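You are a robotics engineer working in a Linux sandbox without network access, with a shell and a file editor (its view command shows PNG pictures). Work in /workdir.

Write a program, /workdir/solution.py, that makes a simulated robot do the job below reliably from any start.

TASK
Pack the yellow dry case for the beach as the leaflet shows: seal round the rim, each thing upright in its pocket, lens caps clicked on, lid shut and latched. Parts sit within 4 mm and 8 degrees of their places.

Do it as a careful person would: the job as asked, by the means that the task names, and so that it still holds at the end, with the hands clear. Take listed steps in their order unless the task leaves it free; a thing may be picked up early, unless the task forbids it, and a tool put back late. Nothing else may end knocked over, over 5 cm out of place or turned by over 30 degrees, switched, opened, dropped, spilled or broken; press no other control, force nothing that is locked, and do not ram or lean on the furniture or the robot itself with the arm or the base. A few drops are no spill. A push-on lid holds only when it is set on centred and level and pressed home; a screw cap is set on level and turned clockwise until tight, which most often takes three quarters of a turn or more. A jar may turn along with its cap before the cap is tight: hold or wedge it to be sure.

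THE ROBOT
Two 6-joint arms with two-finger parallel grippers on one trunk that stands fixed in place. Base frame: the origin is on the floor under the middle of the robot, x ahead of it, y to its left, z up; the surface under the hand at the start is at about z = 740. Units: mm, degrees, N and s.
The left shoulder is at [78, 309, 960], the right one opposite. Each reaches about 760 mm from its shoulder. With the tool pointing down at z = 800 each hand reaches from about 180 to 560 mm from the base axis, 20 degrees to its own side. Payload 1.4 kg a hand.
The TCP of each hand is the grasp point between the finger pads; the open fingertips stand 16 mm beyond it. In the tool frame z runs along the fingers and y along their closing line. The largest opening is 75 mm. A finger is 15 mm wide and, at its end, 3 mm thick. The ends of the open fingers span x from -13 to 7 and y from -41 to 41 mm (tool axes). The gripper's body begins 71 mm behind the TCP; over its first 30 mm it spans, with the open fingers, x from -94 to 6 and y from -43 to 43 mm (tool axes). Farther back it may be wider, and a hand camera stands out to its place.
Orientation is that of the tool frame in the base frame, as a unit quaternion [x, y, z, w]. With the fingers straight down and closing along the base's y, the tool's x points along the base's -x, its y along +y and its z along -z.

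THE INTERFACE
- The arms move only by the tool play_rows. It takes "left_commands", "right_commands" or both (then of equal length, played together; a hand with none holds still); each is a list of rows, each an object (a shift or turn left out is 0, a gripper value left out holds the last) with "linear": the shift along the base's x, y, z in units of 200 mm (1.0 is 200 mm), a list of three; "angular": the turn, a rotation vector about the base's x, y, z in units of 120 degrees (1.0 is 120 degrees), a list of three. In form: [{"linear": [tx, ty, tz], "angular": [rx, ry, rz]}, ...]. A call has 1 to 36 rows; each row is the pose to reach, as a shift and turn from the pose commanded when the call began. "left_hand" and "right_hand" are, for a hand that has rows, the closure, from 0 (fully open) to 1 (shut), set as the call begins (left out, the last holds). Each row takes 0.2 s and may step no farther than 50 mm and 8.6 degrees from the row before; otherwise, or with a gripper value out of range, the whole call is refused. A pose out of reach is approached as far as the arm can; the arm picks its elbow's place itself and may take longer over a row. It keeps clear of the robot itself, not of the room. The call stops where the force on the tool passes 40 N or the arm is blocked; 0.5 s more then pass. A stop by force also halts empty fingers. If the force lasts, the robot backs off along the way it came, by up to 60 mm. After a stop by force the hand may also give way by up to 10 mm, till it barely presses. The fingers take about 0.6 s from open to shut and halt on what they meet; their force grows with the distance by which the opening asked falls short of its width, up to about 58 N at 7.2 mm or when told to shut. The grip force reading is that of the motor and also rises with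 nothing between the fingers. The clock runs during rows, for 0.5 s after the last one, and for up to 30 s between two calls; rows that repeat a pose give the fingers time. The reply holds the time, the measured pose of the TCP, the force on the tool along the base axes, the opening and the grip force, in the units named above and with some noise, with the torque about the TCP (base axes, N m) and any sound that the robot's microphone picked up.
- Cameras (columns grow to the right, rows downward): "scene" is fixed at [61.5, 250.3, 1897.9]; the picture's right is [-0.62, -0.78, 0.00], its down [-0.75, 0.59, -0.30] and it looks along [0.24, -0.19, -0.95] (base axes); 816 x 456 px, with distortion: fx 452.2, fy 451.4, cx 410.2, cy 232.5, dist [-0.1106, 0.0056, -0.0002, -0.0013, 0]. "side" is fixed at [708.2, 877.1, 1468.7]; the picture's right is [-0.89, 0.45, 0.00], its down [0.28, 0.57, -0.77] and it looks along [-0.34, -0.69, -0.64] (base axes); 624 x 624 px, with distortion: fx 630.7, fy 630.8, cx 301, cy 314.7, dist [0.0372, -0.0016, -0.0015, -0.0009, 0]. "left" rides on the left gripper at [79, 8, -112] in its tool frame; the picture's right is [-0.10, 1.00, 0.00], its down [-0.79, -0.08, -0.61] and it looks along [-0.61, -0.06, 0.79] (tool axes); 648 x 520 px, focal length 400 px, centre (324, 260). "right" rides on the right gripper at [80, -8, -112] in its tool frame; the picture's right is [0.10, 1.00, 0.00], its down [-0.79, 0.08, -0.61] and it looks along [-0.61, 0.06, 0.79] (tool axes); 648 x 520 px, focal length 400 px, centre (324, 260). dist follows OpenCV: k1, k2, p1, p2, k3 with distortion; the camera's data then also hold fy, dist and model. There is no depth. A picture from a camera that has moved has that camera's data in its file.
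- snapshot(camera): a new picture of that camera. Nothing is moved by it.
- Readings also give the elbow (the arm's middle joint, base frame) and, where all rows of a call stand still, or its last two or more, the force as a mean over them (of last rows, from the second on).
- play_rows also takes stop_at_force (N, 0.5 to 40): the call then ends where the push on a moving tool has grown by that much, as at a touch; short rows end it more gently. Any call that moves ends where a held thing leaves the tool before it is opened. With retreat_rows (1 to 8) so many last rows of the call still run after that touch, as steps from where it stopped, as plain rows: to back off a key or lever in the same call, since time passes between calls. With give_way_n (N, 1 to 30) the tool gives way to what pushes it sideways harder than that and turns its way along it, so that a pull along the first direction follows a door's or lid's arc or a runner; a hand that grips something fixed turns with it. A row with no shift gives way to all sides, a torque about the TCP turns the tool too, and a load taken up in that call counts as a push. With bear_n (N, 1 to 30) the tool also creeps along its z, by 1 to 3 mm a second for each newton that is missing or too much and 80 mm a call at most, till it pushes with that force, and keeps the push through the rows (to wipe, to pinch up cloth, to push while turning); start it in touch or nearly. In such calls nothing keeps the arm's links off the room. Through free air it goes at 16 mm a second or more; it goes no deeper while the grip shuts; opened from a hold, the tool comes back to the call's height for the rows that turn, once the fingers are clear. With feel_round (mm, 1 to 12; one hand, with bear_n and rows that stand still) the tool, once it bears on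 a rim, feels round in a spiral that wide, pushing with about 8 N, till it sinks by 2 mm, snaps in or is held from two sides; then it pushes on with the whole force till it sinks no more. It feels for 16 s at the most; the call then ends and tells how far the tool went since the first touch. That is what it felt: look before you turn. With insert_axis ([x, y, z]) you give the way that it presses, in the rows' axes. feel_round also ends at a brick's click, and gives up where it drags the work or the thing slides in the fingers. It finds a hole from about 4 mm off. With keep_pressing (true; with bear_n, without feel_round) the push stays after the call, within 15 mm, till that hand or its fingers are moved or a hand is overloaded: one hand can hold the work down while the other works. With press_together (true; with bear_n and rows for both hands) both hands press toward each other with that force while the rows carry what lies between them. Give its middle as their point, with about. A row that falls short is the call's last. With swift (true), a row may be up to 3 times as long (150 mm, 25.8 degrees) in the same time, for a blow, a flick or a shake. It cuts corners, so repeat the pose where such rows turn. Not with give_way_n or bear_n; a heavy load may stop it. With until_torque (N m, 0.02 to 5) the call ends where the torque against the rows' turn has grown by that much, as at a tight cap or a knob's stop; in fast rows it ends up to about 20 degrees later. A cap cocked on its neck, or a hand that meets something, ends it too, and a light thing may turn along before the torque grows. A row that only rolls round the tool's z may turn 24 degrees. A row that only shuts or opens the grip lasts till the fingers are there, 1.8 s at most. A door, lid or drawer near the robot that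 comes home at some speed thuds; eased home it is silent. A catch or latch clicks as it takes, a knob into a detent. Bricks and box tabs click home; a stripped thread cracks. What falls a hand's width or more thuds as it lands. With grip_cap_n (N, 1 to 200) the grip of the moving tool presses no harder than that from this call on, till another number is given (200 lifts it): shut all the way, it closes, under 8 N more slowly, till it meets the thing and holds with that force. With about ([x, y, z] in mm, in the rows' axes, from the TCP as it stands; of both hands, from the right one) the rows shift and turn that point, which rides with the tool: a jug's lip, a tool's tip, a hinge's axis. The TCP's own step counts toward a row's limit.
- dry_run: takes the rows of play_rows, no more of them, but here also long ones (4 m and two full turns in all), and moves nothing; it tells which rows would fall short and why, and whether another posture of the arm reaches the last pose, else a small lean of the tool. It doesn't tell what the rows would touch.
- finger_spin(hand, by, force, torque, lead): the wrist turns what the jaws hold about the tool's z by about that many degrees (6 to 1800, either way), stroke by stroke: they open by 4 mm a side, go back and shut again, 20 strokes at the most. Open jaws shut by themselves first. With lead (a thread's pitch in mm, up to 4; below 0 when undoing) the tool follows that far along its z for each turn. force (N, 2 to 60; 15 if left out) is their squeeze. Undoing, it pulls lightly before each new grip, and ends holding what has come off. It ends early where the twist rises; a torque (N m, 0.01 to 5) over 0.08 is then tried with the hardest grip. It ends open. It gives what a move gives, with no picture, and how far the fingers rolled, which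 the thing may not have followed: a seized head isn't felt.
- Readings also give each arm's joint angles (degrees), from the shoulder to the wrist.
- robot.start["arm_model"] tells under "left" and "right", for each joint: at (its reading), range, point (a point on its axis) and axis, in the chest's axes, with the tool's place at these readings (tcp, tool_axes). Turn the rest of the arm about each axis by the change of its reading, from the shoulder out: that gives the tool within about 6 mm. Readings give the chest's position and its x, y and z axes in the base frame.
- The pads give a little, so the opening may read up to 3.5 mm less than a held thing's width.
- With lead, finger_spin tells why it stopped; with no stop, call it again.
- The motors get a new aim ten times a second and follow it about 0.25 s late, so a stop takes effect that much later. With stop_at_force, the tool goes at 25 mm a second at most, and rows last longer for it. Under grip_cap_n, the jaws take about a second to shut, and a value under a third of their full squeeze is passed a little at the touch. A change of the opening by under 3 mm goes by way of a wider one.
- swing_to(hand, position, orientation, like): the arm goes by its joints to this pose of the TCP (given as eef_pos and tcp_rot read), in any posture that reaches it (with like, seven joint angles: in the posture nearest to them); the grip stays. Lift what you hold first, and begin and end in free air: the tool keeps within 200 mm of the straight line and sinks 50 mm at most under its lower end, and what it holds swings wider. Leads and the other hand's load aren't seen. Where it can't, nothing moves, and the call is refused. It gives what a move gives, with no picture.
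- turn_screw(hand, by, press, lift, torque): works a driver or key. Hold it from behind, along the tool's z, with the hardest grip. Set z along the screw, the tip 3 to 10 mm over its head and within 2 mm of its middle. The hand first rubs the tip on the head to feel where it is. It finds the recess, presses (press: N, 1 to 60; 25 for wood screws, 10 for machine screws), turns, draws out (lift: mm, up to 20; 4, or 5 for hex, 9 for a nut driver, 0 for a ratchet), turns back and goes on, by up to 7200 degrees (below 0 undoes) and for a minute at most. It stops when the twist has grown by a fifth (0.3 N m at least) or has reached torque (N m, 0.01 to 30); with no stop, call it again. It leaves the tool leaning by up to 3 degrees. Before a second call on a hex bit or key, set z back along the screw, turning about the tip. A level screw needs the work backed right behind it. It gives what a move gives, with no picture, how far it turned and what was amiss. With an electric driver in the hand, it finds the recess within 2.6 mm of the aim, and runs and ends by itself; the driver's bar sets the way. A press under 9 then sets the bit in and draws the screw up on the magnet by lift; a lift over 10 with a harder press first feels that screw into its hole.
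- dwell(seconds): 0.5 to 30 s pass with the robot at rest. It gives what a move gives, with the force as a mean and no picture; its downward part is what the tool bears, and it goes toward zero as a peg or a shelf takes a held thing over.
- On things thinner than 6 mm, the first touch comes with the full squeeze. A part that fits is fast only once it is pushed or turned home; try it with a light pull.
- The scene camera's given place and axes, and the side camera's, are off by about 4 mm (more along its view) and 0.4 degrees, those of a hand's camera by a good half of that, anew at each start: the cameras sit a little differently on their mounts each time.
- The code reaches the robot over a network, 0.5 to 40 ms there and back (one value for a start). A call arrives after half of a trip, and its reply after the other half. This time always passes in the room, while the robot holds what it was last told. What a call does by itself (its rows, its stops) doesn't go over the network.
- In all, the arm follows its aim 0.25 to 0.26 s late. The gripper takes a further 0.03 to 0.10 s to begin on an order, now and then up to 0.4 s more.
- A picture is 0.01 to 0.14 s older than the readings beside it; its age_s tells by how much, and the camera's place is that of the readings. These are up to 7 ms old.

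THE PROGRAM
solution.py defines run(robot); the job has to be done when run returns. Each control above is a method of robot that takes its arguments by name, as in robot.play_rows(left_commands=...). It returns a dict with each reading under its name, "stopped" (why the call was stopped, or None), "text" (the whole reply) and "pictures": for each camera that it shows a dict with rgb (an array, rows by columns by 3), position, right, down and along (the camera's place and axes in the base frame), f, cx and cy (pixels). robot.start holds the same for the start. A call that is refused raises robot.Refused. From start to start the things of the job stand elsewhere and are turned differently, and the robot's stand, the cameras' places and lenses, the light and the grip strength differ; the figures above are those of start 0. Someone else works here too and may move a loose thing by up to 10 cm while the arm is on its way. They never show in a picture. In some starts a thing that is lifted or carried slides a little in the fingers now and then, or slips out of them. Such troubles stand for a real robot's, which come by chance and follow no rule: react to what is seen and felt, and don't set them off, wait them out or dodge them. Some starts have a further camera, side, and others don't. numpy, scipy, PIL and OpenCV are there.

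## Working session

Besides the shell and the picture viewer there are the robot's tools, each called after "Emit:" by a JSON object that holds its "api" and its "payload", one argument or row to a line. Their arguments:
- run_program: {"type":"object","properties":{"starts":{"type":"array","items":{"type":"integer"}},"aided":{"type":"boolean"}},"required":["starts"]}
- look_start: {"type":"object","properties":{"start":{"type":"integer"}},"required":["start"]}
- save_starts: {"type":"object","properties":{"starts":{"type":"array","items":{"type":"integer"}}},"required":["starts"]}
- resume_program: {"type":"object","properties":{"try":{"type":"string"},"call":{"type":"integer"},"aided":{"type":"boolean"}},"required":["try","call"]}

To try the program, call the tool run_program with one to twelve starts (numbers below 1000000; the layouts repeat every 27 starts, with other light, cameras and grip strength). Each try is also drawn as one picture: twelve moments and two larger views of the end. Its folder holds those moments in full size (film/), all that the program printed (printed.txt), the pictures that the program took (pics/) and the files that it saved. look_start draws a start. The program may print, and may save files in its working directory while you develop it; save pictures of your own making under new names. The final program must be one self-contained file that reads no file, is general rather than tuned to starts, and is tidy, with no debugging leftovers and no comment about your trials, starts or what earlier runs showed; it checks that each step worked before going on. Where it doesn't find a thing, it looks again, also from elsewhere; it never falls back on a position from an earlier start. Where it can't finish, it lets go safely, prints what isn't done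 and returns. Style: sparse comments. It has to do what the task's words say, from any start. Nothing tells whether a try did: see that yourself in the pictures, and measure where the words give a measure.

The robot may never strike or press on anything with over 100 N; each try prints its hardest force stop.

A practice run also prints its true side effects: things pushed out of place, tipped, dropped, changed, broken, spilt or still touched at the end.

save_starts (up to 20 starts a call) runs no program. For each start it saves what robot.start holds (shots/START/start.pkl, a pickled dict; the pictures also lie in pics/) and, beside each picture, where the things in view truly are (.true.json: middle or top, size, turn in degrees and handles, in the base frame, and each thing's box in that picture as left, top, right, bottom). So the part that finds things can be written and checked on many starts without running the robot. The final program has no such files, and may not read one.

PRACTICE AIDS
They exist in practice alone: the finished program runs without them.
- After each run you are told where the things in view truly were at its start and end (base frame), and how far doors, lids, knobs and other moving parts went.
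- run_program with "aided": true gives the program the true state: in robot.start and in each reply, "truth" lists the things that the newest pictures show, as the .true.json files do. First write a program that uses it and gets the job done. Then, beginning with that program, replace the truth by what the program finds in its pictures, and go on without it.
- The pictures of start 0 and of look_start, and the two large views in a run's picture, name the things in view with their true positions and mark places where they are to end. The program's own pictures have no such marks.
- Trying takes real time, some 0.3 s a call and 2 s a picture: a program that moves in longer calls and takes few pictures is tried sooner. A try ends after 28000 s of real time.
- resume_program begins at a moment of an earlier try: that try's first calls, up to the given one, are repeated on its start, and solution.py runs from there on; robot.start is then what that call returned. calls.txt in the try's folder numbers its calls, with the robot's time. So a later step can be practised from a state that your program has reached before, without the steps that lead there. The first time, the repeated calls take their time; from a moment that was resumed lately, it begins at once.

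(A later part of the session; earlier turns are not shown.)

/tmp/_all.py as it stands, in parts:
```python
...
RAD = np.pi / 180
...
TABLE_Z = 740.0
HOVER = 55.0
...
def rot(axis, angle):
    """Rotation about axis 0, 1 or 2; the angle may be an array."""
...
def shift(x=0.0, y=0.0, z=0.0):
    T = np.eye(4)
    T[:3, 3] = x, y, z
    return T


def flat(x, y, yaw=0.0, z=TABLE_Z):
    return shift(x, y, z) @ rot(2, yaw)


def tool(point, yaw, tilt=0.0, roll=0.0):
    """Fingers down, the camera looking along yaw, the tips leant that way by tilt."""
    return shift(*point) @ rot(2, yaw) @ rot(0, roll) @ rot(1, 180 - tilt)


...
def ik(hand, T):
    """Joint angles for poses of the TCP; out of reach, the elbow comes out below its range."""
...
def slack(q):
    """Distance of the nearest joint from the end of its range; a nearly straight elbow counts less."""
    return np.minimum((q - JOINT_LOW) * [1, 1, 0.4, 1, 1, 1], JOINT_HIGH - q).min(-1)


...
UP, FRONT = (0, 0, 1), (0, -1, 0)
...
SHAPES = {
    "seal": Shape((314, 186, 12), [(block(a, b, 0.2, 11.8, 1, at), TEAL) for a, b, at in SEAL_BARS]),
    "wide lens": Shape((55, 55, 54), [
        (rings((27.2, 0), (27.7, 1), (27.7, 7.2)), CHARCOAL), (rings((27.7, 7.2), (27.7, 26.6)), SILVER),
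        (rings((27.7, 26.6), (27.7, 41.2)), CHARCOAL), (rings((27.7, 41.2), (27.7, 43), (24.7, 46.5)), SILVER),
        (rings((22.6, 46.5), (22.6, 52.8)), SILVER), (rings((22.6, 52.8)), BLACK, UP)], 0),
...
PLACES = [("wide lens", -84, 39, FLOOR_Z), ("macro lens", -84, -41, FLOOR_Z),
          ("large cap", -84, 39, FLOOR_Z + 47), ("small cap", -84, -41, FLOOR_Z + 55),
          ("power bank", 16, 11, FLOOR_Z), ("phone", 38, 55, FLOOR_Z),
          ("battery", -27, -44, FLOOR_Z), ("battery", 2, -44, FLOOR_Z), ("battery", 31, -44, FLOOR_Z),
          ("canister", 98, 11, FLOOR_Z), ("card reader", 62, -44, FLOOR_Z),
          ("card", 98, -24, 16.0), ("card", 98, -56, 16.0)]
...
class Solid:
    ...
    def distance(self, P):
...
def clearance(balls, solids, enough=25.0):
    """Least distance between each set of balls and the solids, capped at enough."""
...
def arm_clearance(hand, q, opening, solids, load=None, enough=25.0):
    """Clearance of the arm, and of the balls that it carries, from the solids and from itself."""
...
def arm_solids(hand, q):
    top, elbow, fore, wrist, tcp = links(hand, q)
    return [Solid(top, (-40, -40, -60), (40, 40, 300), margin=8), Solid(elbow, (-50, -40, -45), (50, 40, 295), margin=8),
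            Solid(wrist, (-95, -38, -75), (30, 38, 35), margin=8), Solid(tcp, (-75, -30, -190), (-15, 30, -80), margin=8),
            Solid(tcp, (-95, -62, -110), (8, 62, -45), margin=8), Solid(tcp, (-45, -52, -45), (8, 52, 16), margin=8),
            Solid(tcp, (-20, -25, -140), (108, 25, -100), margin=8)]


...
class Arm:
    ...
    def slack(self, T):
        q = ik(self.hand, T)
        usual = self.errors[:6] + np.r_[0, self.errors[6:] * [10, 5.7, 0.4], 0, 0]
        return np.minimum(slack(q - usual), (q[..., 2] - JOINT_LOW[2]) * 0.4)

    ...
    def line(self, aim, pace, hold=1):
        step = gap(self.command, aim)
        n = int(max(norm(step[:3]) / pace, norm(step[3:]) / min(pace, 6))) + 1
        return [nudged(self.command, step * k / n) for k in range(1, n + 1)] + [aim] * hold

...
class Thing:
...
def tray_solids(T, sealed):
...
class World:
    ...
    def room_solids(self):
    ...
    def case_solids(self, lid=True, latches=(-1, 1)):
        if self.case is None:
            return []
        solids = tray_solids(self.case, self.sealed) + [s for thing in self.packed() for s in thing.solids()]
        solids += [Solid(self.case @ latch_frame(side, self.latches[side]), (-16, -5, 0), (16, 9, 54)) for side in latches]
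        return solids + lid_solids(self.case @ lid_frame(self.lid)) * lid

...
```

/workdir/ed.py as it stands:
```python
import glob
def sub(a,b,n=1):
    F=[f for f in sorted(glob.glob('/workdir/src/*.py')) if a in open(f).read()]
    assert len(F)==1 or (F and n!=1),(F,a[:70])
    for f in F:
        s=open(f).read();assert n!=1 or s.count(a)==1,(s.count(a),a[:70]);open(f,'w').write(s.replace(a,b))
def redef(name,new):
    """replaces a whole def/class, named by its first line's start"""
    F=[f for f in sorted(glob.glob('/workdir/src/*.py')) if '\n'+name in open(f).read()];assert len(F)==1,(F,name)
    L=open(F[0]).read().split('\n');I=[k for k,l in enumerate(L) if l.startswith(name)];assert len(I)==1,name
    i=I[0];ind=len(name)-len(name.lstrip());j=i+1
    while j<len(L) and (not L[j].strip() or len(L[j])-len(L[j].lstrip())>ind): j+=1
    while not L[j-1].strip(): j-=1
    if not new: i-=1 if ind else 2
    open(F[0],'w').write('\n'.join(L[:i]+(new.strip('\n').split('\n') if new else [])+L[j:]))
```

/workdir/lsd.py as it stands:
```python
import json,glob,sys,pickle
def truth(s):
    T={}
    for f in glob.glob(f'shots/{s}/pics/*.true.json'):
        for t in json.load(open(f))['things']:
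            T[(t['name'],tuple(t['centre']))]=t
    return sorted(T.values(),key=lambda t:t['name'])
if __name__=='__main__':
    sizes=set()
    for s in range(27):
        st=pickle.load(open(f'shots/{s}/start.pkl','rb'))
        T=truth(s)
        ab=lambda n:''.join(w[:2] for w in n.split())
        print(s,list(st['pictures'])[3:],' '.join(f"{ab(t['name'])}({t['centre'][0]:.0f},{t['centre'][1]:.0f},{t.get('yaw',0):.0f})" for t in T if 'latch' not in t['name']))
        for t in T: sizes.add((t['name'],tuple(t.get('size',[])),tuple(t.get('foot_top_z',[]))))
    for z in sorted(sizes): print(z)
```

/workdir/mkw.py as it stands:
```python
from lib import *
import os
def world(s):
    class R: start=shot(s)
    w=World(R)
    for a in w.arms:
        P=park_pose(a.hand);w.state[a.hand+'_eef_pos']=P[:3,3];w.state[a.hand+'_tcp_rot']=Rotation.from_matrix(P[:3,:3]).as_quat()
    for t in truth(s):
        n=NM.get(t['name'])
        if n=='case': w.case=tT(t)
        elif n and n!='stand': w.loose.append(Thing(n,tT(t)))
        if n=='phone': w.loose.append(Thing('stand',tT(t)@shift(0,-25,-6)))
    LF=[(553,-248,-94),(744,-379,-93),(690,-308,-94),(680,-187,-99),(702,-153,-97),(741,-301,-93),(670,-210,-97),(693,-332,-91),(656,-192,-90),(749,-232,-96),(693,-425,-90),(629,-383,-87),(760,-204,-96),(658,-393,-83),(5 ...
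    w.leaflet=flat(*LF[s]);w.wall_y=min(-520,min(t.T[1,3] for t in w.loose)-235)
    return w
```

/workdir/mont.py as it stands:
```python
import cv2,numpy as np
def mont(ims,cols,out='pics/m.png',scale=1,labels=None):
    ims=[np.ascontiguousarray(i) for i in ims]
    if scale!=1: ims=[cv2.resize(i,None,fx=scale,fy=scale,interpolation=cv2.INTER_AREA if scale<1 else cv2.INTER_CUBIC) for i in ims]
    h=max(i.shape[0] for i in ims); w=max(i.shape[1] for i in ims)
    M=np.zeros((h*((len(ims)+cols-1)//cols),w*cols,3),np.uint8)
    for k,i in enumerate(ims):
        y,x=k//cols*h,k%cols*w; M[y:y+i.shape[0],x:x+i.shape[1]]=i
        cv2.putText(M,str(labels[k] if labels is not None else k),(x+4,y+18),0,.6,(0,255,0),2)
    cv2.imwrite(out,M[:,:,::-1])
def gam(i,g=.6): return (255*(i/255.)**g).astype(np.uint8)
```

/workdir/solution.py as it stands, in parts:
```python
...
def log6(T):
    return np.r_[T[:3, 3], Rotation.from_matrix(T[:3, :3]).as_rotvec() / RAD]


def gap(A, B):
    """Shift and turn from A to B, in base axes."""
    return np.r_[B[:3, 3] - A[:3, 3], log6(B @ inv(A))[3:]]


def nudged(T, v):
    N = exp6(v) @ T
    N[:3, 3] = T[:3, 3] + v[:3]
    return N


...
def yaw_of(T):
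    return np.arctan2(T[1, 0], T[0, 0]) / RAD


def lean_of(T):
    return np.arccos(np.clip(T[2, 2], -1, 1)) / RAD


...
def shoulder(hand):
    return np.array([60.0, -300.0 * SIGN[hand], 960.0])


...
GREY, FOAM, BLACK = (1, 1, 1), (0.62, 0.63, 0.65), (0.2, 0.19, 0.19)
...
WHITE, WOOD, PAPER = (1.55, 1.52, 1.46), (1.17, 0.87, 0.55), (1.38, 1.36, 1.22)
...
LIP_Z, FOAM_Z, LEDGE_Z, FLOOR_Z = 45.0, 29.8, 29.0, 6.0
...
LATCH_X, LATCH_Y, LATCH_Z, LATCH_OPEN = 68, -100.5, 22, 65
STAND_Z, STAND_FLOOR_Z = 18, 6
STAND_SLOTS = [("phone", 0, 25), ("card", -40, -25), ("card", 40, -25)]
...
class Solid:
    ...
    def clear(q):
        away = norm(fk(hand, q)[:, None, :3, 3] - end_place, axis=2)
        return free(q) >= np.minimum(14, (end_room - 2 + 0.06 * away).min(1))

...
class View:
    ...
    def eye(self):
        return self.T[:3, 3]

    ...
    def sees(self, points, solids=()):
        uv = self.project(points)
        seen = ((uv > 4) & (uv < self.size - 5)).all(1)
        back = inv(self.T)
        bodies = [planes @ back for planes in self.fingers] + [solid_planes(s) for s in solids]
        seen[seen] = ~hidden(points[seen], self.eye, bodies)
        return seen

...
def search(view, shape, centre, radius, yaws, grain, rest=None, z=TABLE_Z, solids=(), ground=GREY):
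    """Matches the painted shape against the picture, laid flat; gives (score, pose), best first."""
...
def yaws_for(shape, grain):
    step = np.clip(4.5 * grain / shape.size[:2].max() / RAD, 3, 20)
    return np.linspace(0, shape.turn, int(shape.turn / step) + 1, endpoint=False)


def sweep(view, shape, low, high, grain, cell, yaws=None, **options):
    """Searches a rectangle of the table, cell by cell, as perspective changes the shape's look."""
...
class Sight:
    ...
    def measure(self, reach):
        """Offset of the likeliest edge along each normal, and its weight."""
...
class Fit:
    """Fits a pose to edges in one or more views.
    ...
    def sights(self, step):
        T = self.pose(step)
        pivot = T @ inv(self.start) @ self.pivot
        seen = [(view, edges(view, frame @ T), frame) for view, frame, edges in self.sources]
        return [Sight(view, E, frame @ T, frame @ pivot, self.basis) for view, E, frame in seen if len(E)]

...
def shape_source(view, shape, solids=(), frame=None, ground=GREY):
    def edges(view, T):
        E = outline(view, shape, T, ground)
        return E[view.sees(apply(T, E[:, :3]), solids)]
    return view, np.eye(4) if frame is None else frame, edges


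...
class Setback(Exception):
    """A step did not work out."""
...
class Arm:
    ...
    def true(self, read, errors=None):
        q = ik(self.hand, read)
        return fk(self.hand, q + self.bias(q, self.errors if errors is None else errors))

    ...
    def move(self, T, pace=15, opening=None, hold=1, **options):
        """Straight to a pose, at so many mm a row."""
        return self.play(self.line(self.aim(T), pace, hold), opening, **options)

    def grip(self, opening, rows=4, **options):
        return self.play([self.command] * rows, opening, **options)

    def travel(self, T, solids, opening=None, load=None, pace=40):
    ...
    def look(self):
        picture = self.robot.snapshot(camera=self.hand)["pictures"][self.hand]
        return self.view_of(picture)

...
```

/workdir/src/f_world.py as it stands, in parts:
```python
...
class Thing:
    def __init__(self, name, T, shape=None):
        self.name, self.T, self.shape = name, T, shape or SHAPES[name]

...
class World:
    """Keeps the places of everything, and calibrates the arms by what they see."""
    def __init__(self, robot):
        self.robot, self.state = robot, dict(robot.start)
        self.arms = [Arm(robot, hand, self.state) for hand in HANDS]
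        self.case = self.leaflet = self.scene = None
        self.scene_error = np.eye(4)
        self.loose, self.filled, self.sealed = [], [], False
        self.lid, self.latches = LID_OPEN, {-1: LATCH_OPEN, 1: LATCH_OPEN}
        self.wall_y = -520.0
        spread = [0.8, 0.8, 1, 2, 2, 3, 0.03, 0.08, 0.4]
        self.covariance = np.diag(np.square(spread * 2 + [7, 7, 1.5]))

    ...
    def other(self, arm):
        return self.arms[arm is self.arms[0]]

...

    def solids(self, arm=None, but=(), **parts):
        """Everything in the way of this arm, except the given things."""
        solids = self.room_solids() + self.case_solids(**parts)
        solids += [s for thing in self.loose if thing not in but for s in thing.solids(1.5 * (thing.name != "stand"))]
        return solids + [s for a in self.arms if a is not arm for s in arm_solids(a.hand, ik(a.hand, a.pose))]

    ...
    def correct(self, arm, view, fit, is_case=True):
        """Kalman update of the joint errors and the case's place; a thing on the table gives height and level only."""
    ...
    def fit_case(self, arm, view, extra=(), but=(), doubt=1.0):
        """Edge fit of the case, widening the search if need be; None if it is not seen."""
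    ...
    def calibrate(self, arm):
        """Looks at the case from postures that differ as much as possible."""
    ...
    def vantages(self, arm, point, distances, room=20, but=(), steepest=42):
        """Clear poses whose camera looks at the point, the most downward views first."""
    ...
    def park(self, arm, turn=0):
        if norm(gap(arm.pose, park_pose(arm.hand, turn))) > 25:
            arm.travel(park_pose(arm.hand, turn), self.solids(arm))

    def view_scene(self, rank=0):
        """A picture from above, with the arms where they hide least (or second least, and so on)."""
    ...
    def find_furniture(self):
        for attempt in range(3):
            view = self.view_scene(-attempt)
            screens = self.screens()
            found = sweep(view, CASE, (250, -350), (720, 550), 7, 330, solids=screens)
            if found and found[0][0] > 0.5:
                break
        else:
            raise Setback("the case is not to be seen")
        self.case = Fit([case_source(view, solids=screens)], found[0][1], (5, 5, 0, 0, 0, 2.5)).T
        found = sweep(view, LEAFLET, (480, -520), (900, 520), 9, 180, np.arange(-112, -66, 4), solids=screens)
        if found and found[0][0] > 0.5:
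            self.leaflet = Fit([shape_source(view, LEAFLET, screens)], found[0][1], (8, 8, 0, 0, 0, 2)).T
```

```bash
cd /workdir; cat > src/g_grasp.py <<'E'


# ---------------------------------------------------------------- choosing grasps

# How far (lean, twist) the pads may be off a thing's faces; closing then draws it into line.
SQUARE = [(0, 0)]
SKEWS = (SQUARE, [(lean, twist) for lean in (0, -4, 4, -8, 8) for twist in (0, -12, 12)],
         [(lean, twist) for lean in (0, -12, 12, -16, 16, -20, 20) for twist in (0, -12, 12, -24, 24)])


def way_out(poses, distance, upward=1.0):
    """The poses drawn back along the fingers and, by that weight, upward."""
    out = np.multiply(UP, upward) - poses[..., :3, 2]
    moved = poses.copy()
    moved[..., :3, 3] += distance * out / norm(out, axis=-1, keepdims=True)
    return moved


@lru_cache
def grasps_of(name, lean=0):
    """Tool poses in the thing's frame, its extent across and along the pads, and a cost."""
    shape, rows = SHAPES[name], []
    faces = (0, 90) if name in ("battery", "card reader") else (0, 180) if shape.turn == 360 else (0,)
    depths = (-5.5,) if "cap" in name else (10, 6) if "lens" in name else (-2, -6) if name == "card" else (8, 2, -4)
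    pivot = shift(z=shape.height * (0.3 if shape.turn == 360 else 0.7))
    for face, (rank, depth), tilt in itertools.product(faces, enumerate(depths), range(-45, 76, 5)):
        length, width = shape.size[:2][::-1 if face == 90 else 1]
        low = max(16 * np.cos(tilt * RAD) + x * np.sin(tilt * RAD) for x in (7, -6))
        for along in (0, -15, -30, -45, 20) if length > 60 else (0,):
            G = tool((along, 0, shape.height - depth - 16 + low), 0, tilt)
            if abs(along) < length / 2 - 5 and Thing(name, None).balls(inv(rot(2, face) @ G))[:, 2].min() > -46:
                cost = (tilt / 32) ** 2 + 0.5 * rank ** 2 + (along / 22) ** 2 + 0.3 * (width > length)
                spread = 2 * (shape.height - pivot[2, 3]) * np.sin(abs(lean) * RAD)
                rows.append((rot(2, face) @ pivot @ rot(0, lean) @ inv(pivot) @ G, width + spread, length, cost))
    return tuple(np.array(column) for column in zip(*rows))


def pose_costs(arm, poses, openings, solids, rise, upward=1.0, enough=7.0):
    """What it costs to work at each pose and to leave it; infinite where the arm cannot."""
    stations = [poses, way_out(poses, 20, upward), way_out(poses, HOVER, upward), shift(z=rise) @ poses]
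    free = np.min([arm.slack(P) for P in stations], 0)
    room = np.where(free > 2.5, enough, -1.0)
    for P, opening in itertools.product(stations, np.unique(openings)):
        k = np.flatnonzero((room > 0.5) & (openings == opening))
        if len(k):
            room[k] = np.minimum(room[k], arm_clearance(arm.hand, ik(arm.hand, P[k]), opening, solids, None, enough))
    cost = (np.maximum(14 - free, 0) / 9) ** 2 + ((enough - room) / 5.5) ** 2
    return np.where((room > 0.5) & (openings < 80), cost, np.inf)


class Access:
    """For each grasp of a thing at T: the arm's cheapest tool pose, the opening it needs, and the cost."""

    def __init__(self, arm, name, T, solids, spare, rise, skews=SQUARE, only=None):
        count = len(grasps_of(name)[0])
        only = np.arange(count) if only is None else only
        self.arm, self.cost = arm, np.full(count, np.inf)
        self.poses, self.openings = np.zeros((count, 4, 4)), np.zeros(count)
        turn = SHAPES[name].turn
        for (lean, twist), upward in itertools.product(skews, (1.0,) if skews is SQUARE else (1.0, 0.0)):
            if (twist and turn != 180) or not len(only):
                continue
            G, width, length, cost = (column[only] for column in grasps_of(name, lean))
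            poses = T @ rot(2, np.arange(0, 360, turn or 15) + twist)[:, None] @ G
            opening = width + spare + length * np.sin(abs(twist) * RAD)
            costs = pose_costs(arm, poses.reshape(-1, 4, 4), np.tile(opening, len(poses)), solids, rise, upward)
            costs = costs.reshape(len(poses), -1) + cost / 2 + 0.6 * abs(lean) + 0.15 * abs(twist)
            k = np.flatnonzero(costs.min(0) < self.cost[only])
            self.cost[only[k]], self.openings[only[k]] = costs.min(0)[k], opening[k]
            self.poses[only[k]] = poses[costs.argmin(0)[k], k]

    def best(self, count):
        order = np.argsort(self.cost)[:count]
        return order[np.isfinite(self.cost[order])]


class Hold:
    """One way to take a thing and set it down: the tool in its frame, before and after closing, and where it ends."""

    def __init__(self, arm, thing, reach, opening, grasp, width, goal, cost, is_last=True):
        self.arm, self.thing, self.reach, self.opening = arm, thing, reach, min(opening, 75)
        self.grasp, self.width, self.goal, self.cost, self.is_last = grasp, width, goal, cost, is_last

    @classmethod
    def between(cls, thing, take, give, is_last=True):
        k = (take.cost + give.cost).argmin()
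        G, width = (column[k] for column in grasps_of(thing.name)[:2])
        return cls(take.arm, thing, inv(thing.T) @ take.poses[k], take.openings[k], G, width,
                   give.poses[k] @ inv(G), take.cost[k] + give.cost[k], is_last)

    @property
    def load(self):
        return self.thing.balls(inv(self.grasp))

    @property
    def pose(self):
        return self.arm.pose @ inv(self.grasp)


def free_spots(world, thing, count):
    """Roomy places on the table between the two arms."""
    x, y = np.mgrid[max(world.front_x, 235):520:15, -330:400:15].reshape(2, -1)
    balls = np.stack([np.c_[x, y, TABLE_Z + z + 0 * x, 0 * x] for z in (8, 45, 100)], 1)
    room = clearance(balls, world.solids(but=[thing])[1:-14], 150.0) - norm(thing.shape.size[:2]) / 2
    spots = []
    for k in np.argsort(np.hypot(x - 300, y) / 70 - np.minimum(room, 45) / 12):
        if room[k] > 3 and len(spots) < count and all(np.hypot(x[k] - a, y[k] - b) > 55 for a, b in spots):
            spots.append((x[k], y[k]))
    return spots


def plan_relay(world, thing, takes, gives):
    """Ways to stand the thing on the table so that a better grasp can follow."""
    name, holds = thing.name, []
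    solids = world.solids(but=[thing])[:-14]
    for (x, y), yaw in itertools.product(free_spots(world, thing, 6), np.arange(0, thing.shape.turn or 1, 30)):
        T = flat(x, y, yaw)
        onward = min((Access(give.arm, name, T, solids, 14, 8, only=give.best(25)).cost + give.cost).min() for give in gives)
        for take in takes if np.isfinite(onward) else ():
            holds.append(Hold.between(thing, take, Access(take.arm, name, T, solids, 14, 8, only=take.best(25)), False))
            holds[-1].cost += onward + 3
    return holds


def plan_hold(world, thing, goal, rise, relay_cost=0.0):
    """The best next hold that brings the thing toward its goal, or None."""
    solids = world.solids(but=[thing])[:-14]
    gives = [Access(arm, thing.name, goal, solids, 4, rise) for arm in world.arms]
    if not any(len(give.best(1)) for give in gives):
        gives = [Access(arm, thing.name, goal, solids, 4, rise, [(-3, 0), (3, 0)]) for arm in world.arms]
    for skews in SKEWS:
        takes = [Access(arm, thing.name, thing.T, solids, 12, world.sunk(thing) + 6, skews) for arm in world.arms]
        holds = [Hold.between(thing, take, give) for take, give in zip(takes, gives)]
        if min(hold.cost for hold in holds) > 6 + relay_cost and any(len(take.best(1)) for take in takes):
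            holds += plan_relay(world, thing, takes, gives)
        hold = min(holds, key=lambda h: h.cost + relay_cost * (not h.is_last))
        if np.isfinite(hold.cost):
            return hold
    return None
E
python3 - <<'E'
from ed import *
sub("world.solids(but=[thing])[1:-14]","world.fixtures([thing])[1:]")
sub("world.solids(but=[thing])[:-14]","world.fixtures([thing])",0)
redef('    def solids(self, arm=None','''
    def fixtures(self, but=(), **parts):
        """Everything that stands about, except the given things."""
        return self.room_solids() + self.case_solids(**parts) + [
            s for thing in self.loose if thing not in but for s in thing.solids(1.5 * (thing.name != "stand"))]

    def solids(self, arm=None, but=(), **parts):
        """The same with the other arm."""
        return self.fixtures(but, **parts) + [
            s for a in self.arms if a is not arm for s in arm_solids(a.hand, ik(a.hand, a.pose))]

    def sunk(self, thing):
        """How deep the thing's foot stands in a slot or pocket."""
        holders = tray_solids(self.case, False)[:1] + [t.solids()[0] for t in self.loose if t.name == "stand"]
        foot = thing.T[:3, 3]
        return max([0] + [s.T[2, 3] + s.half[2] - foot[2] for s in holders if s.distance(foot) < -1])
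''')
sub("self.wall_y = -520.0","self.wall_y, self.front_x = -520.0, 320.0")
E
sed -i "s/w.leaflet=flat/w.front_x=min(t.T[0,3] for t in w.loose);w.leaflet=flat/" mkw.py
cat > t.py <<'E'
from mkw import *
for s in range(27):
    w=world(s);w.sealed=True;w.loose=[t for t in w.loose if t.name!='seal'];out=[];t0=time.time()
    for pl in PLACES:
        n=pl[0];c=[t for t in w.loose if t.name==n]
        if not c: continue
        th=c[0];o=''
        for k in range(3):
            h=plan_hold(w,th,w.case@shift(*pl[1:]),12 if 'cap' in n else 35-pl[3],6*k)
            if h is None: w.lid=92;o+='LID';h=plan_hold(w,th,w.case@shift(*pl[1:]),30);w.lid=122
            if h is None: o+='NONE';break
            G=h.grasp;o+=f' {h.cost:.1f}{h.arm.hand[0]}{np.degrees(np.arctan2(-G[2,0],-G[2,2])):.0f}/{np.degrees(np.arcsin(h.reach[2,1])):.0f}'
            if h.is_last: break
            th.T=h.goal;o+=str(th.T[:2,3].round())
        if h is None or k or h.cost>4.5: out.append(n.split()[-1][:4]+o+';')
        w.loose.remove(th);w.filled.append(pl)
    if out: print(s,round(time.time()-t0),' '.join(out))
E
python3 t.py
```

```text
1 14 phon 10.1r-35/12; batt 20.2r65/-16;
3 5 bank 3.3r0/0[298.   0.] 0.3l15/0; phon 4.3r20/0[283.   0.] 0.9l30/0; card 4.2r10/0[298.   0.] 1.1l30/-0; card 3.9r0/0[298.   0.] 0.8l25/0;
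4 3 phon 5.0r50/0;
6 3 phon 5.1l50/0;
9 5 bank 3.6r20/0[375. 150.] 0.2l-10/-0; phon 5.0l50/0; card 8.8r-5/-8[375.  -0.] 0.3l10/0;
10 3 phon 6.8r-15/0[306. -15.] 3.4l45/0;
12 6 phon 17.7r-5/20[ 346. -225.] 2.0l35/0; card 7.4r40/-8; card 6.8r25/-8;
16 4 phon 14.1r-10/16[336. -90.] 1.1l-25/0;
19 4 bank 3.0r0/0[385. -15.] 0.0l0/0;
20 10 battLID 7.0r30/4;
21 4 phon 7.3r35/0[327. 225.] 2.6l-25/0;
22 5 bank 3.0r0/0[236.  45.] 0.0l0/0;
23 4 phon 8.8r-5/8[342. -30.] 0.9l-20/-0;
24 4 phon 3.8r-5/0[294. -60.] 0.6l-15/-0;
25 4 phon 4.5r0/0[ 274. -180.] 1.5l35/0;
26 5 lens 7.4l-45/-4; phon 11.5r-20/16;
```

```bash
cd /workdir; python3 - <<'E'
from ed import *
sub('''    for (x, y), yaw in itertools.product(free_spots(world, thing, 6), np.arange(0, thing.shape.turn or 1, 30)):
        T = flat(x, y, yaw)
        onward = min((Access(give.arm, name, T, solids, 14, 8, only=give.best(25)).cost + give.cost).min() for give in gives)
        for take in takes if np.isfinite(onward) else ():
            holds.append(Hold.between(thing, take, Access(take.arm, name, T, solids, 14, 8, only=take.best(25)), False))
''','''    if name == "card":
        stops, rise = [goal, goal @ rot(2, 180)], 20
    else:
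        stops, rise = [flat(*spot, yaw) for spot in free_spots(world, thing, 6) for yaw in range(0, thing.shape.turn or 1, 30)], 8
    for T in stops:
        def there(end):
            return Access(end.arm, name, T, solids, 14, rise, only=end.best(25))

        onward = min((there(give).cost + give.cost).min() for give in gives)
        for take in takes if np.isfinite(onward) else ():
            holds.append(Hold.between(thing, take, there(take), False))
''')
sub('def plan_relay(world, thing, takes, gives):\n    """Ways to stand the thing on the table so','def plan_relay(world, thing, goal, takes, gives):\n    """Ways to stand the thing on the table, or a card in its slot, so')
sub('plan_relay(world, thing, takes, gives)','plan_relay(world, thing, goal, takes, gives)')
sub('''    def grip(self, opening''','''    def creep(self, step, pace=3.0, hold=1, **options):
        """Shifts and turns the command as it stands, so that it keeps its lead over the arm."""
        goal = nudged(self.true(self.command), np.r_[step, np.zeros(6 - len(step))])
        return self.move(goal, pace, hold=hold, **options)

    def settle(self, T, tolerance=0.4, tries=4):
        """Takes up what the joints' friction leaves between the command and the arm."""
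        for attempt in range(tries):
            miss = gap(self.pose, T)
            if norm(miss[:3]) < tolerance and norm(miss[3:]) < 0.6 * tolerance:
                break
            if attempt and norm(gap(self.read, self.command)[:3] + miss[:3]) > 7:
                break
            self.creep(miss * (0.8 if attempt else 1), 5)

    def retreat(self, T, solids, opening, load=None, distance=HOVER):
        """The end of the roomiest straight way out from T."""
        usual = UP - T[:3, 2]
        ways = np.array([usual / norm(usual) + d for d in itertools.product((0, -0.5, 0.5), repeat=3)] + [-T[:3, 2], UP])
        ways /= norm(ways, axis=1)[:, None]
        poses = np.array([[shift(*way * distance * part) @ T for part in (0.12, 0.3, 0.6, 1)] for way in ways])
        room = arm_clearance(self.hand, ik(self.hand, poses.reshape(-1, 4, 4)), opening, solids, load).reshape(-1, 4)
        merit = (np.minimum(room, (4, 5, 8, 14)) + 4 * np.minimum(room, 0) + 5 * np.minimum(self.slack(poses), 3)).sum(1)
        return poses[(merit + 8 * ways @ ways[0]).argmax(), -1]

    def grip(self, opening''')
open('src/f_world.py','a').write('''
    def spot(self, view, thing, radius=0, arm=None, rests=None):
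        """The thing's pose in this view, at most so far from where it was; None if it is not there."""
        shape, stand = thing.shape, self.find("stand")
        but = [thing] + [t for t in self.loose if thing is stand and t.name == "phone"]
        screens = [s for s in self.screens(arm, but) if s.distance(thing.centre) < radius + 330]
        sunk = self.sunk(thing)
        ground = GREY if not sunk else WOOD if stand and norm(stand.centre - thing.centre) < 70 else FOAM
        grain = max(shape.size.max() / 90, norm(thing.centre - view.eye) / 170)

        def refined(T):
            level = flat(*T[:2, 3], yaw_of(T), thing.T[2, 3] if sunk else TABLE_Z)
            spread = (2, 2, 1.2, 3 if sunk else 0.3, 0.3, 0 if shape.is_round and lean_of(T) < 45 else 250 / shape.size.max())
            return Fit([shape_source(view, shape, screens, ground=ground)], T, spread, level)

        yaws = yaws_for(shape, grain) if radius and not sunk else [yaw_of(thing.T)]
        found = [f for rest in rests or [None] for f in search(
            view, shape, thing.T[:2, 3], max(radius, 10), yaws, grain, rest, thing.T[2, 3] if sunk else TABLE_Z, screens, ground)]
        found = [f for f in sorted(found, key=lambda f: -f[0]) if f[0] > 0.42 and (sunk or self.is_vacant(thing, f[1]))]
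        fits = [(score + fit.quality, fit) for score, T in found[:3] for fit in [refined(T)]]
        merit, fit = max(fits, key=lambda f: f[0], default=(0, None))
        NOTE("spot", name=thing.name, radius=radius, merit=round(merit, 2), fit=fit)
        return fit if merit > 1.22 and fit.quality > 0.45 else None

    def is_vacant(self, thing, T):
        """Whether the thing could stand at T without running into another."""
        but = [t for t in self.loose if t is thing or not t.is_sure or (thing.name == "stand" and self.sunk(t))]
        balls = thing.balls(T)
        if thing.name != "seal":
            balls = np.vstack([balls, balls.mean(0)])
            balls[:, 2] = TABLE_Z + 7
        return clearance(balls[None], self.fixtures(but, lid=False)[4:])[0] > -5

    def find(self, name):
        return next((thing for thing in self.loose if thing.name == name), None)

    def put(self, thing, T):
        """Takes note of a new pose; what stands in the stand goes with it."""
        for rider in [t for t in self.loose if thing.name == "stand" and norm(t.centre - thing.centre) < 70 and self.sunk(t)]:
            rider.T = T @ inv(thing.T) @ rider.T
        thing.T, thing.is_sure = T, True
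        self.front_x = min(self.front_x, T[0, 3])
        self.wall_y = min(self.wall_y, T[1, 3] - 235)

    def check_others(self, view, arm, but=None):
        """Follows the things that are in plain view, in case one has been moved."""
        for thing in self.loose:
            middle = thing.centre - view.eye
            if thing is but or self.sunk(thing) or lean_of(thing.T) > 20 or norm(middle) > 480 or middle[2] > -0.5 * norm(middle):
                continue
            riders = [t for t in self.loose if self.sunk(t)] * (thing.name == "stand")
            if view.sees(thing.balls(thing.T)[:, :3] + UP, self.screens(arm, [thing] + riders)).mean() > 0.8:
                fit = thing.is_sure and self.spot(view, thing, 0, arm)
                fit = fit or self.spot(view, thing, 115 if thing.is_sure else 25, arm)
                if fit:
                    self.put(thing, flat(*fit.T[:2, 3], yaw_of(fit.T)))

    def look_at(self, point, distance, but=(), variety=0.0):
        arm = min(self.arms, key=lambda a: norm(point - shoulder(a.hand)))
        self.park(self.other(arm))
        poses = self.vantages(arm, point, (distance, distance + 50), but=but)
        arm.travel(poses[int(variety % 1 * len(poses))], self.solids(arm), 75)
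        return arm, arm.look()

    def leads(self, view, thing, rests=None):
        """Likely poses of the thing anywhere in the scene picture."""
        big = thing.shape.size[0] > 150
        but = [t for t in self.loose if t is thing or not t.is_sure or (big and self.sunk(t))]
        screens = self.screens(but=but)
        found = [f for rest in rests or [None]
                 for f in sweep(view, thing.shape, (170, -560), (860, 920), 5 if big else 3.2, 370, rest=rest, solids=screens)[:10]]
        return [f for f in sorted(found, key=lambda f: -f[0]) if self.is_vacant(thing, f[1])]

    def seek(self, thing, rests=None):
        """Looks for a thing where it was, then wherever the scene camera suggests, then all over the table."""
        last = thing.T
        distance = 400 if thing.name == "seal" else 300

        def places():
            if last is not None:
                yield from ((last, 125), (last, 125))
            for rank in range(2):
                yield from ((T, 30) for _, T in self.leads(self.view_scene(-rank), thing, rests)[:3])
            yield from ((flat(x, y), 130) for y in range(-420, 800, 200) for x in (280, 470, 650))

        for k, (thing.T, radius) in enumerate(places()):
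            try:
                arm, view = self.look_at(thing.centre, distance, [thing], 0.62 * k)
            except Setback:
                continue
            fit = self.spot(view, thing, radius, arm, rests)
            if fit:
                thing.T = thing.T if last is None else last
                self.put(thing, fit.T)
                self.check_others(view, arm, thing)
                return
        thing.T = thing.T if last is None else last
        raise Setback("the %s is not to be found" % thing.name)

    def survey(self):
        self.find_furniture()
        names = ["stand", "seal"] + [place[0] for place in PLACES if SHAPES[place[0]].turn != 360]
        found = sorted(((score + (name in names[:2]), name, T) for name in set(names)
                        for score, T in self.leads(self.scene, Thing(name, None))), key=lambda f: -f[0])
        for _, name, T in found:
            if name in names and self.is_vacant(Thing(name, T), T):
                names.remove(name)
                self.loose.append(Thing(name, T))
        before = self.case
        for arm in self.arms:
            self.park(self.other(arm))
            self.calibrate(arm)
        self.scene_error = self.case @ inv(before)
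        if self.leaflet is not None:
            self.leaflet = self.scene_error @ self.leaflet
        for thing in self.loose:
            thing.T, thing.is_sure = self.scene_error @ thing.T, False
        doubtful = sorted(self.loose, key=lambda t: (t.name != "stand", t.T[1, 3]))
        for thing in doubtful:
            if not thing.is_sure:
                arm, view = self.look_at(thing.centre, 400 if thing.name == "seal" else 330, [thing])
                fit = self.spot(view, thing, 25, arm)
                if fit:
                    self.put(thing, flat(*fit.T[:2, 3], yaw_of(fit.T)))
                    self.fill_stand(thing)
                self.check_others(view, arm, thing)
        self.loose = [thing for thing in self.loose if thing.is_sure]
        for thing in [t for t in doubtful if not t.is_sure] + [Thing(name, None) for name in names]:
            self.seek(thing)
            self.loose.append(thing)
            self.fill_stand(thing)

    def fill_stand(self, thing):
        if thing.name == "stand":
            self.loose += [Thing(name, thing.T @ shift(x, y, STAND_FLOOR_Z)) for name, x, y in STAND_SLOTS]
''')
sub('''    def __init__(self, name, T, shape=None):
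        self.name, self.T, self.shape = name, T, shape or SHAPES[name]''','''    def __init__(self, name, T):
        self.name, self.T, self.shape, self.is_sure = name, T, SHAPES[name], True''')
E
cat > src/h_pack.py <<'E'


# ---------------------------------------------------------------- taking and setting down

def view_tool(view):
    return view.T @ inv(view.mount)


def take(world, hold):
    """Looks at the thing from above its grasp, grips it and lifts it clear. False if it stands elsewhere now."""
    arm, thing = hold.arm, hold.thing
    world.park(world.other(arm))
    planned = thing.T
    wide = min(hold.opening + 25, 75)
    hover = arm.retreat(planned @ hold.reach, world.solids(arm), hold.opening)
    if arm_clearance(arm.hand, ik(arm.hand, hover), wide, world.solids(arm))[0] < 8:
        wide = hold.opening
    arm.travel(hover, world.solids(arm), wide)
    view = arm.look()
    fit = world.spot(view, thing, 0, arm)
    if not fit:
        world.seek(world.find("stand") if world.sunk(thing) else thing)
        return False
    world.put(thing, fit.T)
    world.check_others(view, arm, thing)
    if thing.shape.is_round:
        thing.T = thing.T @ rot(2, yaw_of(inv(thing.T) @ planned))
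    grip = thing.T @ hold.reach
    others = world.solids(arm, [thing])
    if norm(gap(planned, thing.T)) > 12 or arm_clearance(arm.hand, ik(arm.hand, grip), hold.opening, others)[0] < -2.5:
        return False
    arm.move(nudged(grip, gap(planned @ hold.reach, hover) * 0.75), 8, hold.opening)
    stopped = arm.move(grip, 7)
    arm.settle(grip, 0.8, 2)
    NOTE("at grip", miss=gap(arm.pose, grip))
    if stopped or norm(gap(arm.pose, grip)[:3]) > 5:
        raise Setback("the fingers met something at the %s" % thing.name)
    held = inv(arm.pose) @ thing.T
    arm.grip(0, 5)
    slid = gap(inv(hold.reach), held) * (1, 0, 1, 0, 1, 0)
    hold.grasp = inv(nudged(inv(hold.grasp), slid))
    NOTE("gripped", width=arm.opening, slid=slid, force=arm.state[arm.hand + "_grip_force"])
    check_grip(hold)
    lifted = shift(z=world.sunk(thing) + 6) @ grip
    arm.move(lifted, 4, hold=0)
    arm.move(arm.retreat(lifted, others, hold.width, hold.load), 10)
    check_grip(hold)
    return True


def check_grip(hold):
    if not max(hold.width - 5, 0.15) < hold.arm.opening < hold.width + 5:
        raise Setback("the %s is not in the fingers" % hold.thing.name)


def fit_held(world, hold, view, ground, seen_with=(), guess=None):
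    """Where the thing sits in the fingers, as a pose in the tool's frame."""
    shape, frame = hold.thing.shape, view_tool(view)
    screens = world.case_solids(lid=False)
    sources = [shape_source(v, shape, screens, frame, ground) for v in (view, *seen_with)]
    guess = inv(hold.grasp) if guess is None else guess
    fits = [Fit(sources, guess, spread, np.eye(4)) for spread in ((0.8, 0.5, 0.8, 0.6, 1.5, 0.6), (4, 0.7, 4, 1, 9, 1))]
    fit = max(fits, key=lambda f: f.quality - 0.08 * (f is fits[1]))
    NOTE("held", name=hold.thing.name, q=[round(f.quality, 2) for f in fits], d=fit.step @ fit.basis, fit=fit)
    if fit.quality > 0.35:
        hold.grasp = inv(fit.T)
    return fit


def look_in_case(world, hold):
    """One picture that shows both the held thing and the case."""
    arm, thing = hold.arm, hold.thing
    view = arm.look()
    fit = world.fit_case(arm, view, Thing(thing.name, hold.pose).solids(), [thing])
    NOTE("case", fit=fit, d=fit and fit.step @ fit.basis)
    if not fit:
        raise Setback("the case is not to be seen")
    seen = inv(view.T) @ fit.T
    world.correct(arm, view, fit)
    fit_held(world, hold, view, FOAM)
    return view.T @ seen


def aligned(hold, goal):
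    """The tool pose that puts the thing at the goal; a round one keeps the turn it has."""
    if hold.thing.shape.is_round:
        goal = goal @ rot(2, yaw_of(inv(goal) @ hold.pose))
    return goal @ hold.grasp


def let_go(world, hold, spare=4.0):
    arm, thing = hold.arm, hold.thing
    thing.T = hold.pose
    arm.creep(gap(arm.command, arm.read) * 0.7, 5, hold=0)
    arm.grip(max(hold.width, arm.opening) + spare, 4)
    arm.move(arm.retreat(arm.pose, world.solids(arm), arm.asked + 3), 7)


def set_down(world, hold):
    arm, thing = hold.arm, hold.thing
    solids = world.solids(arm, [thing])
    low = shift(z=8) @ hold.goal @ hold.grasp
    arm.travel(arm.retreat(low, solids, hold.width, hold.load, 35), solids, load=hold.load, pace=30)
    fit_held(world, hold, arm.look(), GREY)
    check_grip(hold)
    arm.move(aligned(hold, shift(z=5) @ hold.goal), 8)
    arm.settle(aligned(hold, shift(z=5) @ hold.goal), 0.8, 2)
    arm.creep((0, 0, -9), 2)
    let_go(world, hold, 14)
    thing.T = flat(*thing.T[:2, 3], yaw_of(thing.T))


def insert(world, hold):
    """Lines the thing up over its pocket, or a cap over its lens, and lowers it home."""
    arm, thing = hold.arm, hold.thing
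    solids = world.solids(arm, [thing])
    place = inv(world.case) @ hold.goal
    depth = CAP_DEPTH if "cap" in thing.name else FOAM_Z - place[2, 3]

    def merit(rise):
        T = shift(z=depth + rise) @ hold.goal @ hold.grasp
        room = arm_clearance(arm.hand, ik(arm.hand, T), hold.width, solids, hold.load)[0]
        return min(room, 16) + 10 * min(arm.slack(T), 3)

    rise = max(range(4, 70, 4), key=merit)
    arm.travel(shift(z=depth + rise) @ hold.goal @ hold.grasp, solids, load=hold.load, pace=30)
    check_grip(hold)
    goal = look_in_case(world, hold) @ place
    arm.settle(aligned(hold, shift(z=depth + rise) @ goal), 2, 1)
    for attempt in range(4):
        arm.settle(aligned(hold, shift(z=depth + 4) @ goal), 1, 2)
        goal = look_in_case(world, hold) @ place
        arm.settle(aligned(hold, shift(z=depth + 3) @ goal), 0.3)
        NOTE("over", off=log6(inv(goal) @ hold.pose), lead=gap(arm.read, arm.command))
        arm.creep((0, 0, -10), 2)
        off = log6(inv(goal) @ hold.pose)
        NOTE("down", off=off, sunk=round(depth - off[2], 1), lead=gap(arm.read, arm.command))
        check_grip(hold)
        if off[2] < depth - 3.5:
            break
    else:
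        raise Setback("the %s does not go in" % thing.name)
    arm.move(aligned(hold, shift(z=-2) @ goal), 4)
    NOTE("home", off=log6(inv(goal) @ hold.pose), lead=gap(arm.read, arm.command))
    let_go(world, hold)


def inspect(world, arm, thing, place):
    """How far the thing stands off its place in the case."""
    view = arm.look()
    case = world.fit_case(arm, view, Thing(thing.name, world.case @ place).solids(), [thing])
    if not case:
        return None
    source = shape_source(view, thing.shape, world.case_solids(lid=False), ground=FOAM)
    fit = Fit([source], case.T @ place, (0.7, 0.7, 4, 2, 2, 0 if thing.shape.is_round else 2))
    NOTE("inspect", name=thing.name, off=fit.step @ fit.basis, fit=fit)
    return fit


def pack(world, place):
    name = place[0]
    for attempt in range(6):
        goal = world.case @ shift(*place[1:])
        rise = 12 if "cap" in name else FOAM_Z + 5 - place[3]
        holds = [plan_hold(world, thing, goal, rise, 3 * attempt) for thing in world.loose if thing.name == name]
        hold = min(filter(None, holds), key=lambda h: h.cost)
        NOTE("plan", name=name, hand=hold.arm.hand, cost=round(hold.cost, 1), last=hold.is_last, tilt=round(180 - lean_of(hold.grasp)))
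        if not take(world, hold):
            continue
        if not hold.is_last and name != "card":
            set_down(world, hold)
            continue
        local = inv(world.case) @ hold.goal
        insert(world, hold)
        inspect(world, hold.arm, hold.thing, local)
        if hold.is_last:
            world.loose.remove(hold.thing)
            world.filled.append(place)
            return
E
python3 - <<'E'
from ed import *
sub("STAND_Z, STAND_FLOOR_Z = 18, 6","STAND_FLOOR_Z, CAP_DEPTH = 6, 7")
E
cat > dev/rec.py <<'E'


import pickle as _pk, time as _tm, traceback as _tb, sys as _sys, copy as _cp
np.set_printoptions(precision=1,suppress=True,linewidth=250)
_NM={'wide lens':'wide lens','macro lens':'macro lens','large lens cap':'large cap','small lens cap':'small cap','orange power bank':'power bank','spare phone':'phone','spare battery':'battery','silica gel canister':'canister','pocket card reader':'card reader','camera card':'card','case seal':'seal','dry case':'case','slotted block':'stand'}
def _tT(t): return flat(*t['centre'][:2],t['yaw'],t['foot_top_z'][0])
class Rec:
    """records calls"""
    def __init__(s,robot):
        s._r=robot; s.start=robot.start; s.Refused=robot.Refused; s.log=[]; s.n=0; s.out=open('o.txt','w')
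    def __getattr__(s,name):
        def f(**k):
            s.n+=1
            try: r=getattr(s._r,name)(**k)
            except s.Refused as e: s.log.append(dict(n=s.n,call=name,args=k,refused=str(e))); print(s.n,'REFUSED',e,file=s.out); raise
            s.log.append(dict(n=s.n,call=name,args=k,reply={a:(b if a!='pictures' else {c:{x:y for x,y in p.items() if x!='rgb'} for c,p in b.items()}) for a,b in r.items()}))
            ex=[x for x in r['text'].split('\n') if not x.startswith(('left_','right_','chest','t:','taken')) and 'joints allow' not in x]
            if ex and name!='snapshot': print(s.n,'TEXT',' | '.join(ex)[:260],file=s.out,flush=True)
            return r
        return f
def NOTE(tag,fit=None,world=None,**k):
    e=dict(n=REC.n,tag=tag,**k);s=' '.join(f'{a}={str(b).replace("np.float64","")}' for a,b in k.items())
    if fit:
        s+=f' q={fit.quality:.2f}/{fit.count}';e['T']=fit.sources[0][1]@fit.T;e['eye']=fit.sources[0][0].T
        e['marks']=[(x.uv.astype(np.float32),*np.float32(x.measure(3))) for x in fit.sights(fit.step)]
    if world:
        w=_cp.copy(world);w.robot=w.scene=w.state=None
        e['world']=_cp.deepcopy(dict(vars(w),arms=[{a:b for a,b in vars(x).items() if a not in('robot','state')} for x in w.arms],loose=[(t.name,t.T) for t in w.loose]))
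    REC.log.append(e);print(REC.n,tag,' '.join(s.split()).replace('[ ','['),file=REC.out,flush=True)
def restore(robot,d):
    w=World(robot)
    for k,v in d.items():
        if k not in('robot','scene','state','arms','loose'): setattr(w,k,v)
    for a,x in zip(w.arms,d['arms']): vars(a).update(x)
    w.loose=[Thing(*t) for t in d['loose']]
    return w
_run=globals().get('run')
def run(robot):
    global REC
    REC=Rec(robot); t=_tm.process_time()
    try: globals().get('main',_run)(REC)
    except Exception: _tb.print_exc(limit=-4,file=_sys.stdout);_tb.print_exc(limit=-4,file=REC.out)
    finally: print(REC.n,'cpu',round(_tm.process_time()-t),file=REC.out,flush=True);_pk.dump(dict(start=robot.start,log=REC.log),open('log.pkl','wb'))
E
cat > dev/e4.py <<'E'
def main(robot):
    w=World(robot);w.survey();NOTE('ck',world=w)
    for p in PLACES:
        if 'cap' not in p[0]: pack(w,p);NOTE('ck',world=w)
    for a in w.arms: w.park(a)
    robot.snapshot(camera='scene');NOTE('ck',world=w)
E
echo "def NOTE(*a,**k): pass" >> lib.py
cat src/*.py dev/rec.py dev/e4.py > solution.py; python3 -m pyflakes solution.py 2>&1 | head
```

```text
python3.13: No module named pyflakes
```

Emit:
{"api": "run_program", "payload": {
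  "starts": [0],
  "aided": true
}}

```text
start 0: the program ran to its end; ended at 413 s after 222 calls; force stops 0; side effects: dc phone is still touched; picture: runs/010_start0/film.png
truly, at the start (base frame, mm): dry case middle [398.0, 46.0, 766.0], turned -91.0 degrees; wide lens middle [245.0, 548.0, 767.0], turned 92.0 degrees; macro lens middle [226.0, 334.0, 771.0], turned 72.0 degrees; spare phone middle [454.0, -234.0, 779.0], turned -86.0 degrees; camera card middle [402.0, -197.0, 762.0], turned -86.0 degrees; camera card middle [408.0, -277.0, 762.0], turned -86.0 degrees; orange power bank middle [305.0, -352.0, 769.0], turned -176.0 degrees; spare battery middle [236.0, -144.0, 766.0], turned -131.0 degrees; spare battery middle [314.0, -295.0, 766.0], turned -33.0 degrees; spare battery middle [235.0, -210.0, 766.0], turned -91.0 degrees; pocket card reader middle [337.0, -180.0, 763.0], turned -18.0 degrees; silica gel canister middle [253.0, -292.0, 763.0], turned 80.0 degrees; case seal middle [451.0, 449.0, 746.0], turned -96.0 degrees; large lens cap middle [207.0, 452.0, 746.0], turned -17.0 degrees; small lens cap middle [212.0, 246.0, 746.0], turned 169.0 degrees; right dry case latch middle [271.0, -19.0, 769.0], turned to 65.0 degrees (shut 0.0, open 65.0)
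truly, at the end (base frame, mm): dry case middle [398.0, 46.0, 766.0], turned -91.0 degrees; wide lens middle [440.0, 130.0, 779.0], turned 1.0 degrees; macro lens middle [359.0, 130.0, 783.0], turned -64.0 degrees; spare phone middle [450.0, 9.0, 809.0], turned -91.0 degrees; camera card middle [402.0, -197.0, 762.0], turned -86.0 degrees; camera card middle [408.0, -277.0, 762.0], turned -86.0 degrees; orange power bank middle [409.0, 30.0, 781.0], turned -91.0 degrees; spare battery middle [236.0, -144.0, 766.0], turned -131.0 degrees; spare battery middle [314.0, -295.0, 766.0], turned -33.0 degrees; spare battery middle [235.0, -210.0, 766.0], turned -91.0 degrees; pocket card reader middle [337.0, -180.0, 763.0], turned -18.0 degrees; silica gel canister middle [253.0, -292.0, 763.0], turned 80.0 degrees; case seal middle [451.0, 449.0, 746.0], turned -96.0 degrees; large lens cap middle [207.0, 452.0, 746.0], turned -17.0 degrees; small lens cap middle [212.0, 246.0, 746.0], turned 169.0 degrees; dry case lid middle [577.0, 41.0, 859.0], turned to 122.0 degrees (shut 0.0, open 122.0)
truly, parts that move: right dry case latch turns from 0 (shut) to 65 (open) degrees: 65 at the start, 65 to 65 on the way, 65 at the end; left dry case latch turns from 0 (shut) to 65 (open) degrees: 65 at the start, 65 to 65 on the way, 65 at the end; dry case lid turns from 0 (shut) to 122 (open) degrees: 122 at the start, 122 to 122 on the way, 122 at the end
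Traceback (most recent call last):
  File "solution.py", line 1674, in run
    try: globals().get('main',_run)(REC)
         ~~~~~~~~~~~~~~~~~~~~~~~~~~^^^^^
  File "solution.py", line 1680, in main
    if 'cap' not in p[0]: pack(w,p);NOTE('ck',world=w)
                          ~~~~^^^^^
  File "solution.py", line 1628, in pack
    insert(world, hold)
    ~~~~~~^^^^^^^^^^^^^
  File "solution.py", line 1596, in insert
    raise Setback("the %s does not go in" % thing.name)
<run_path>.Setback: the phone does not go in
```

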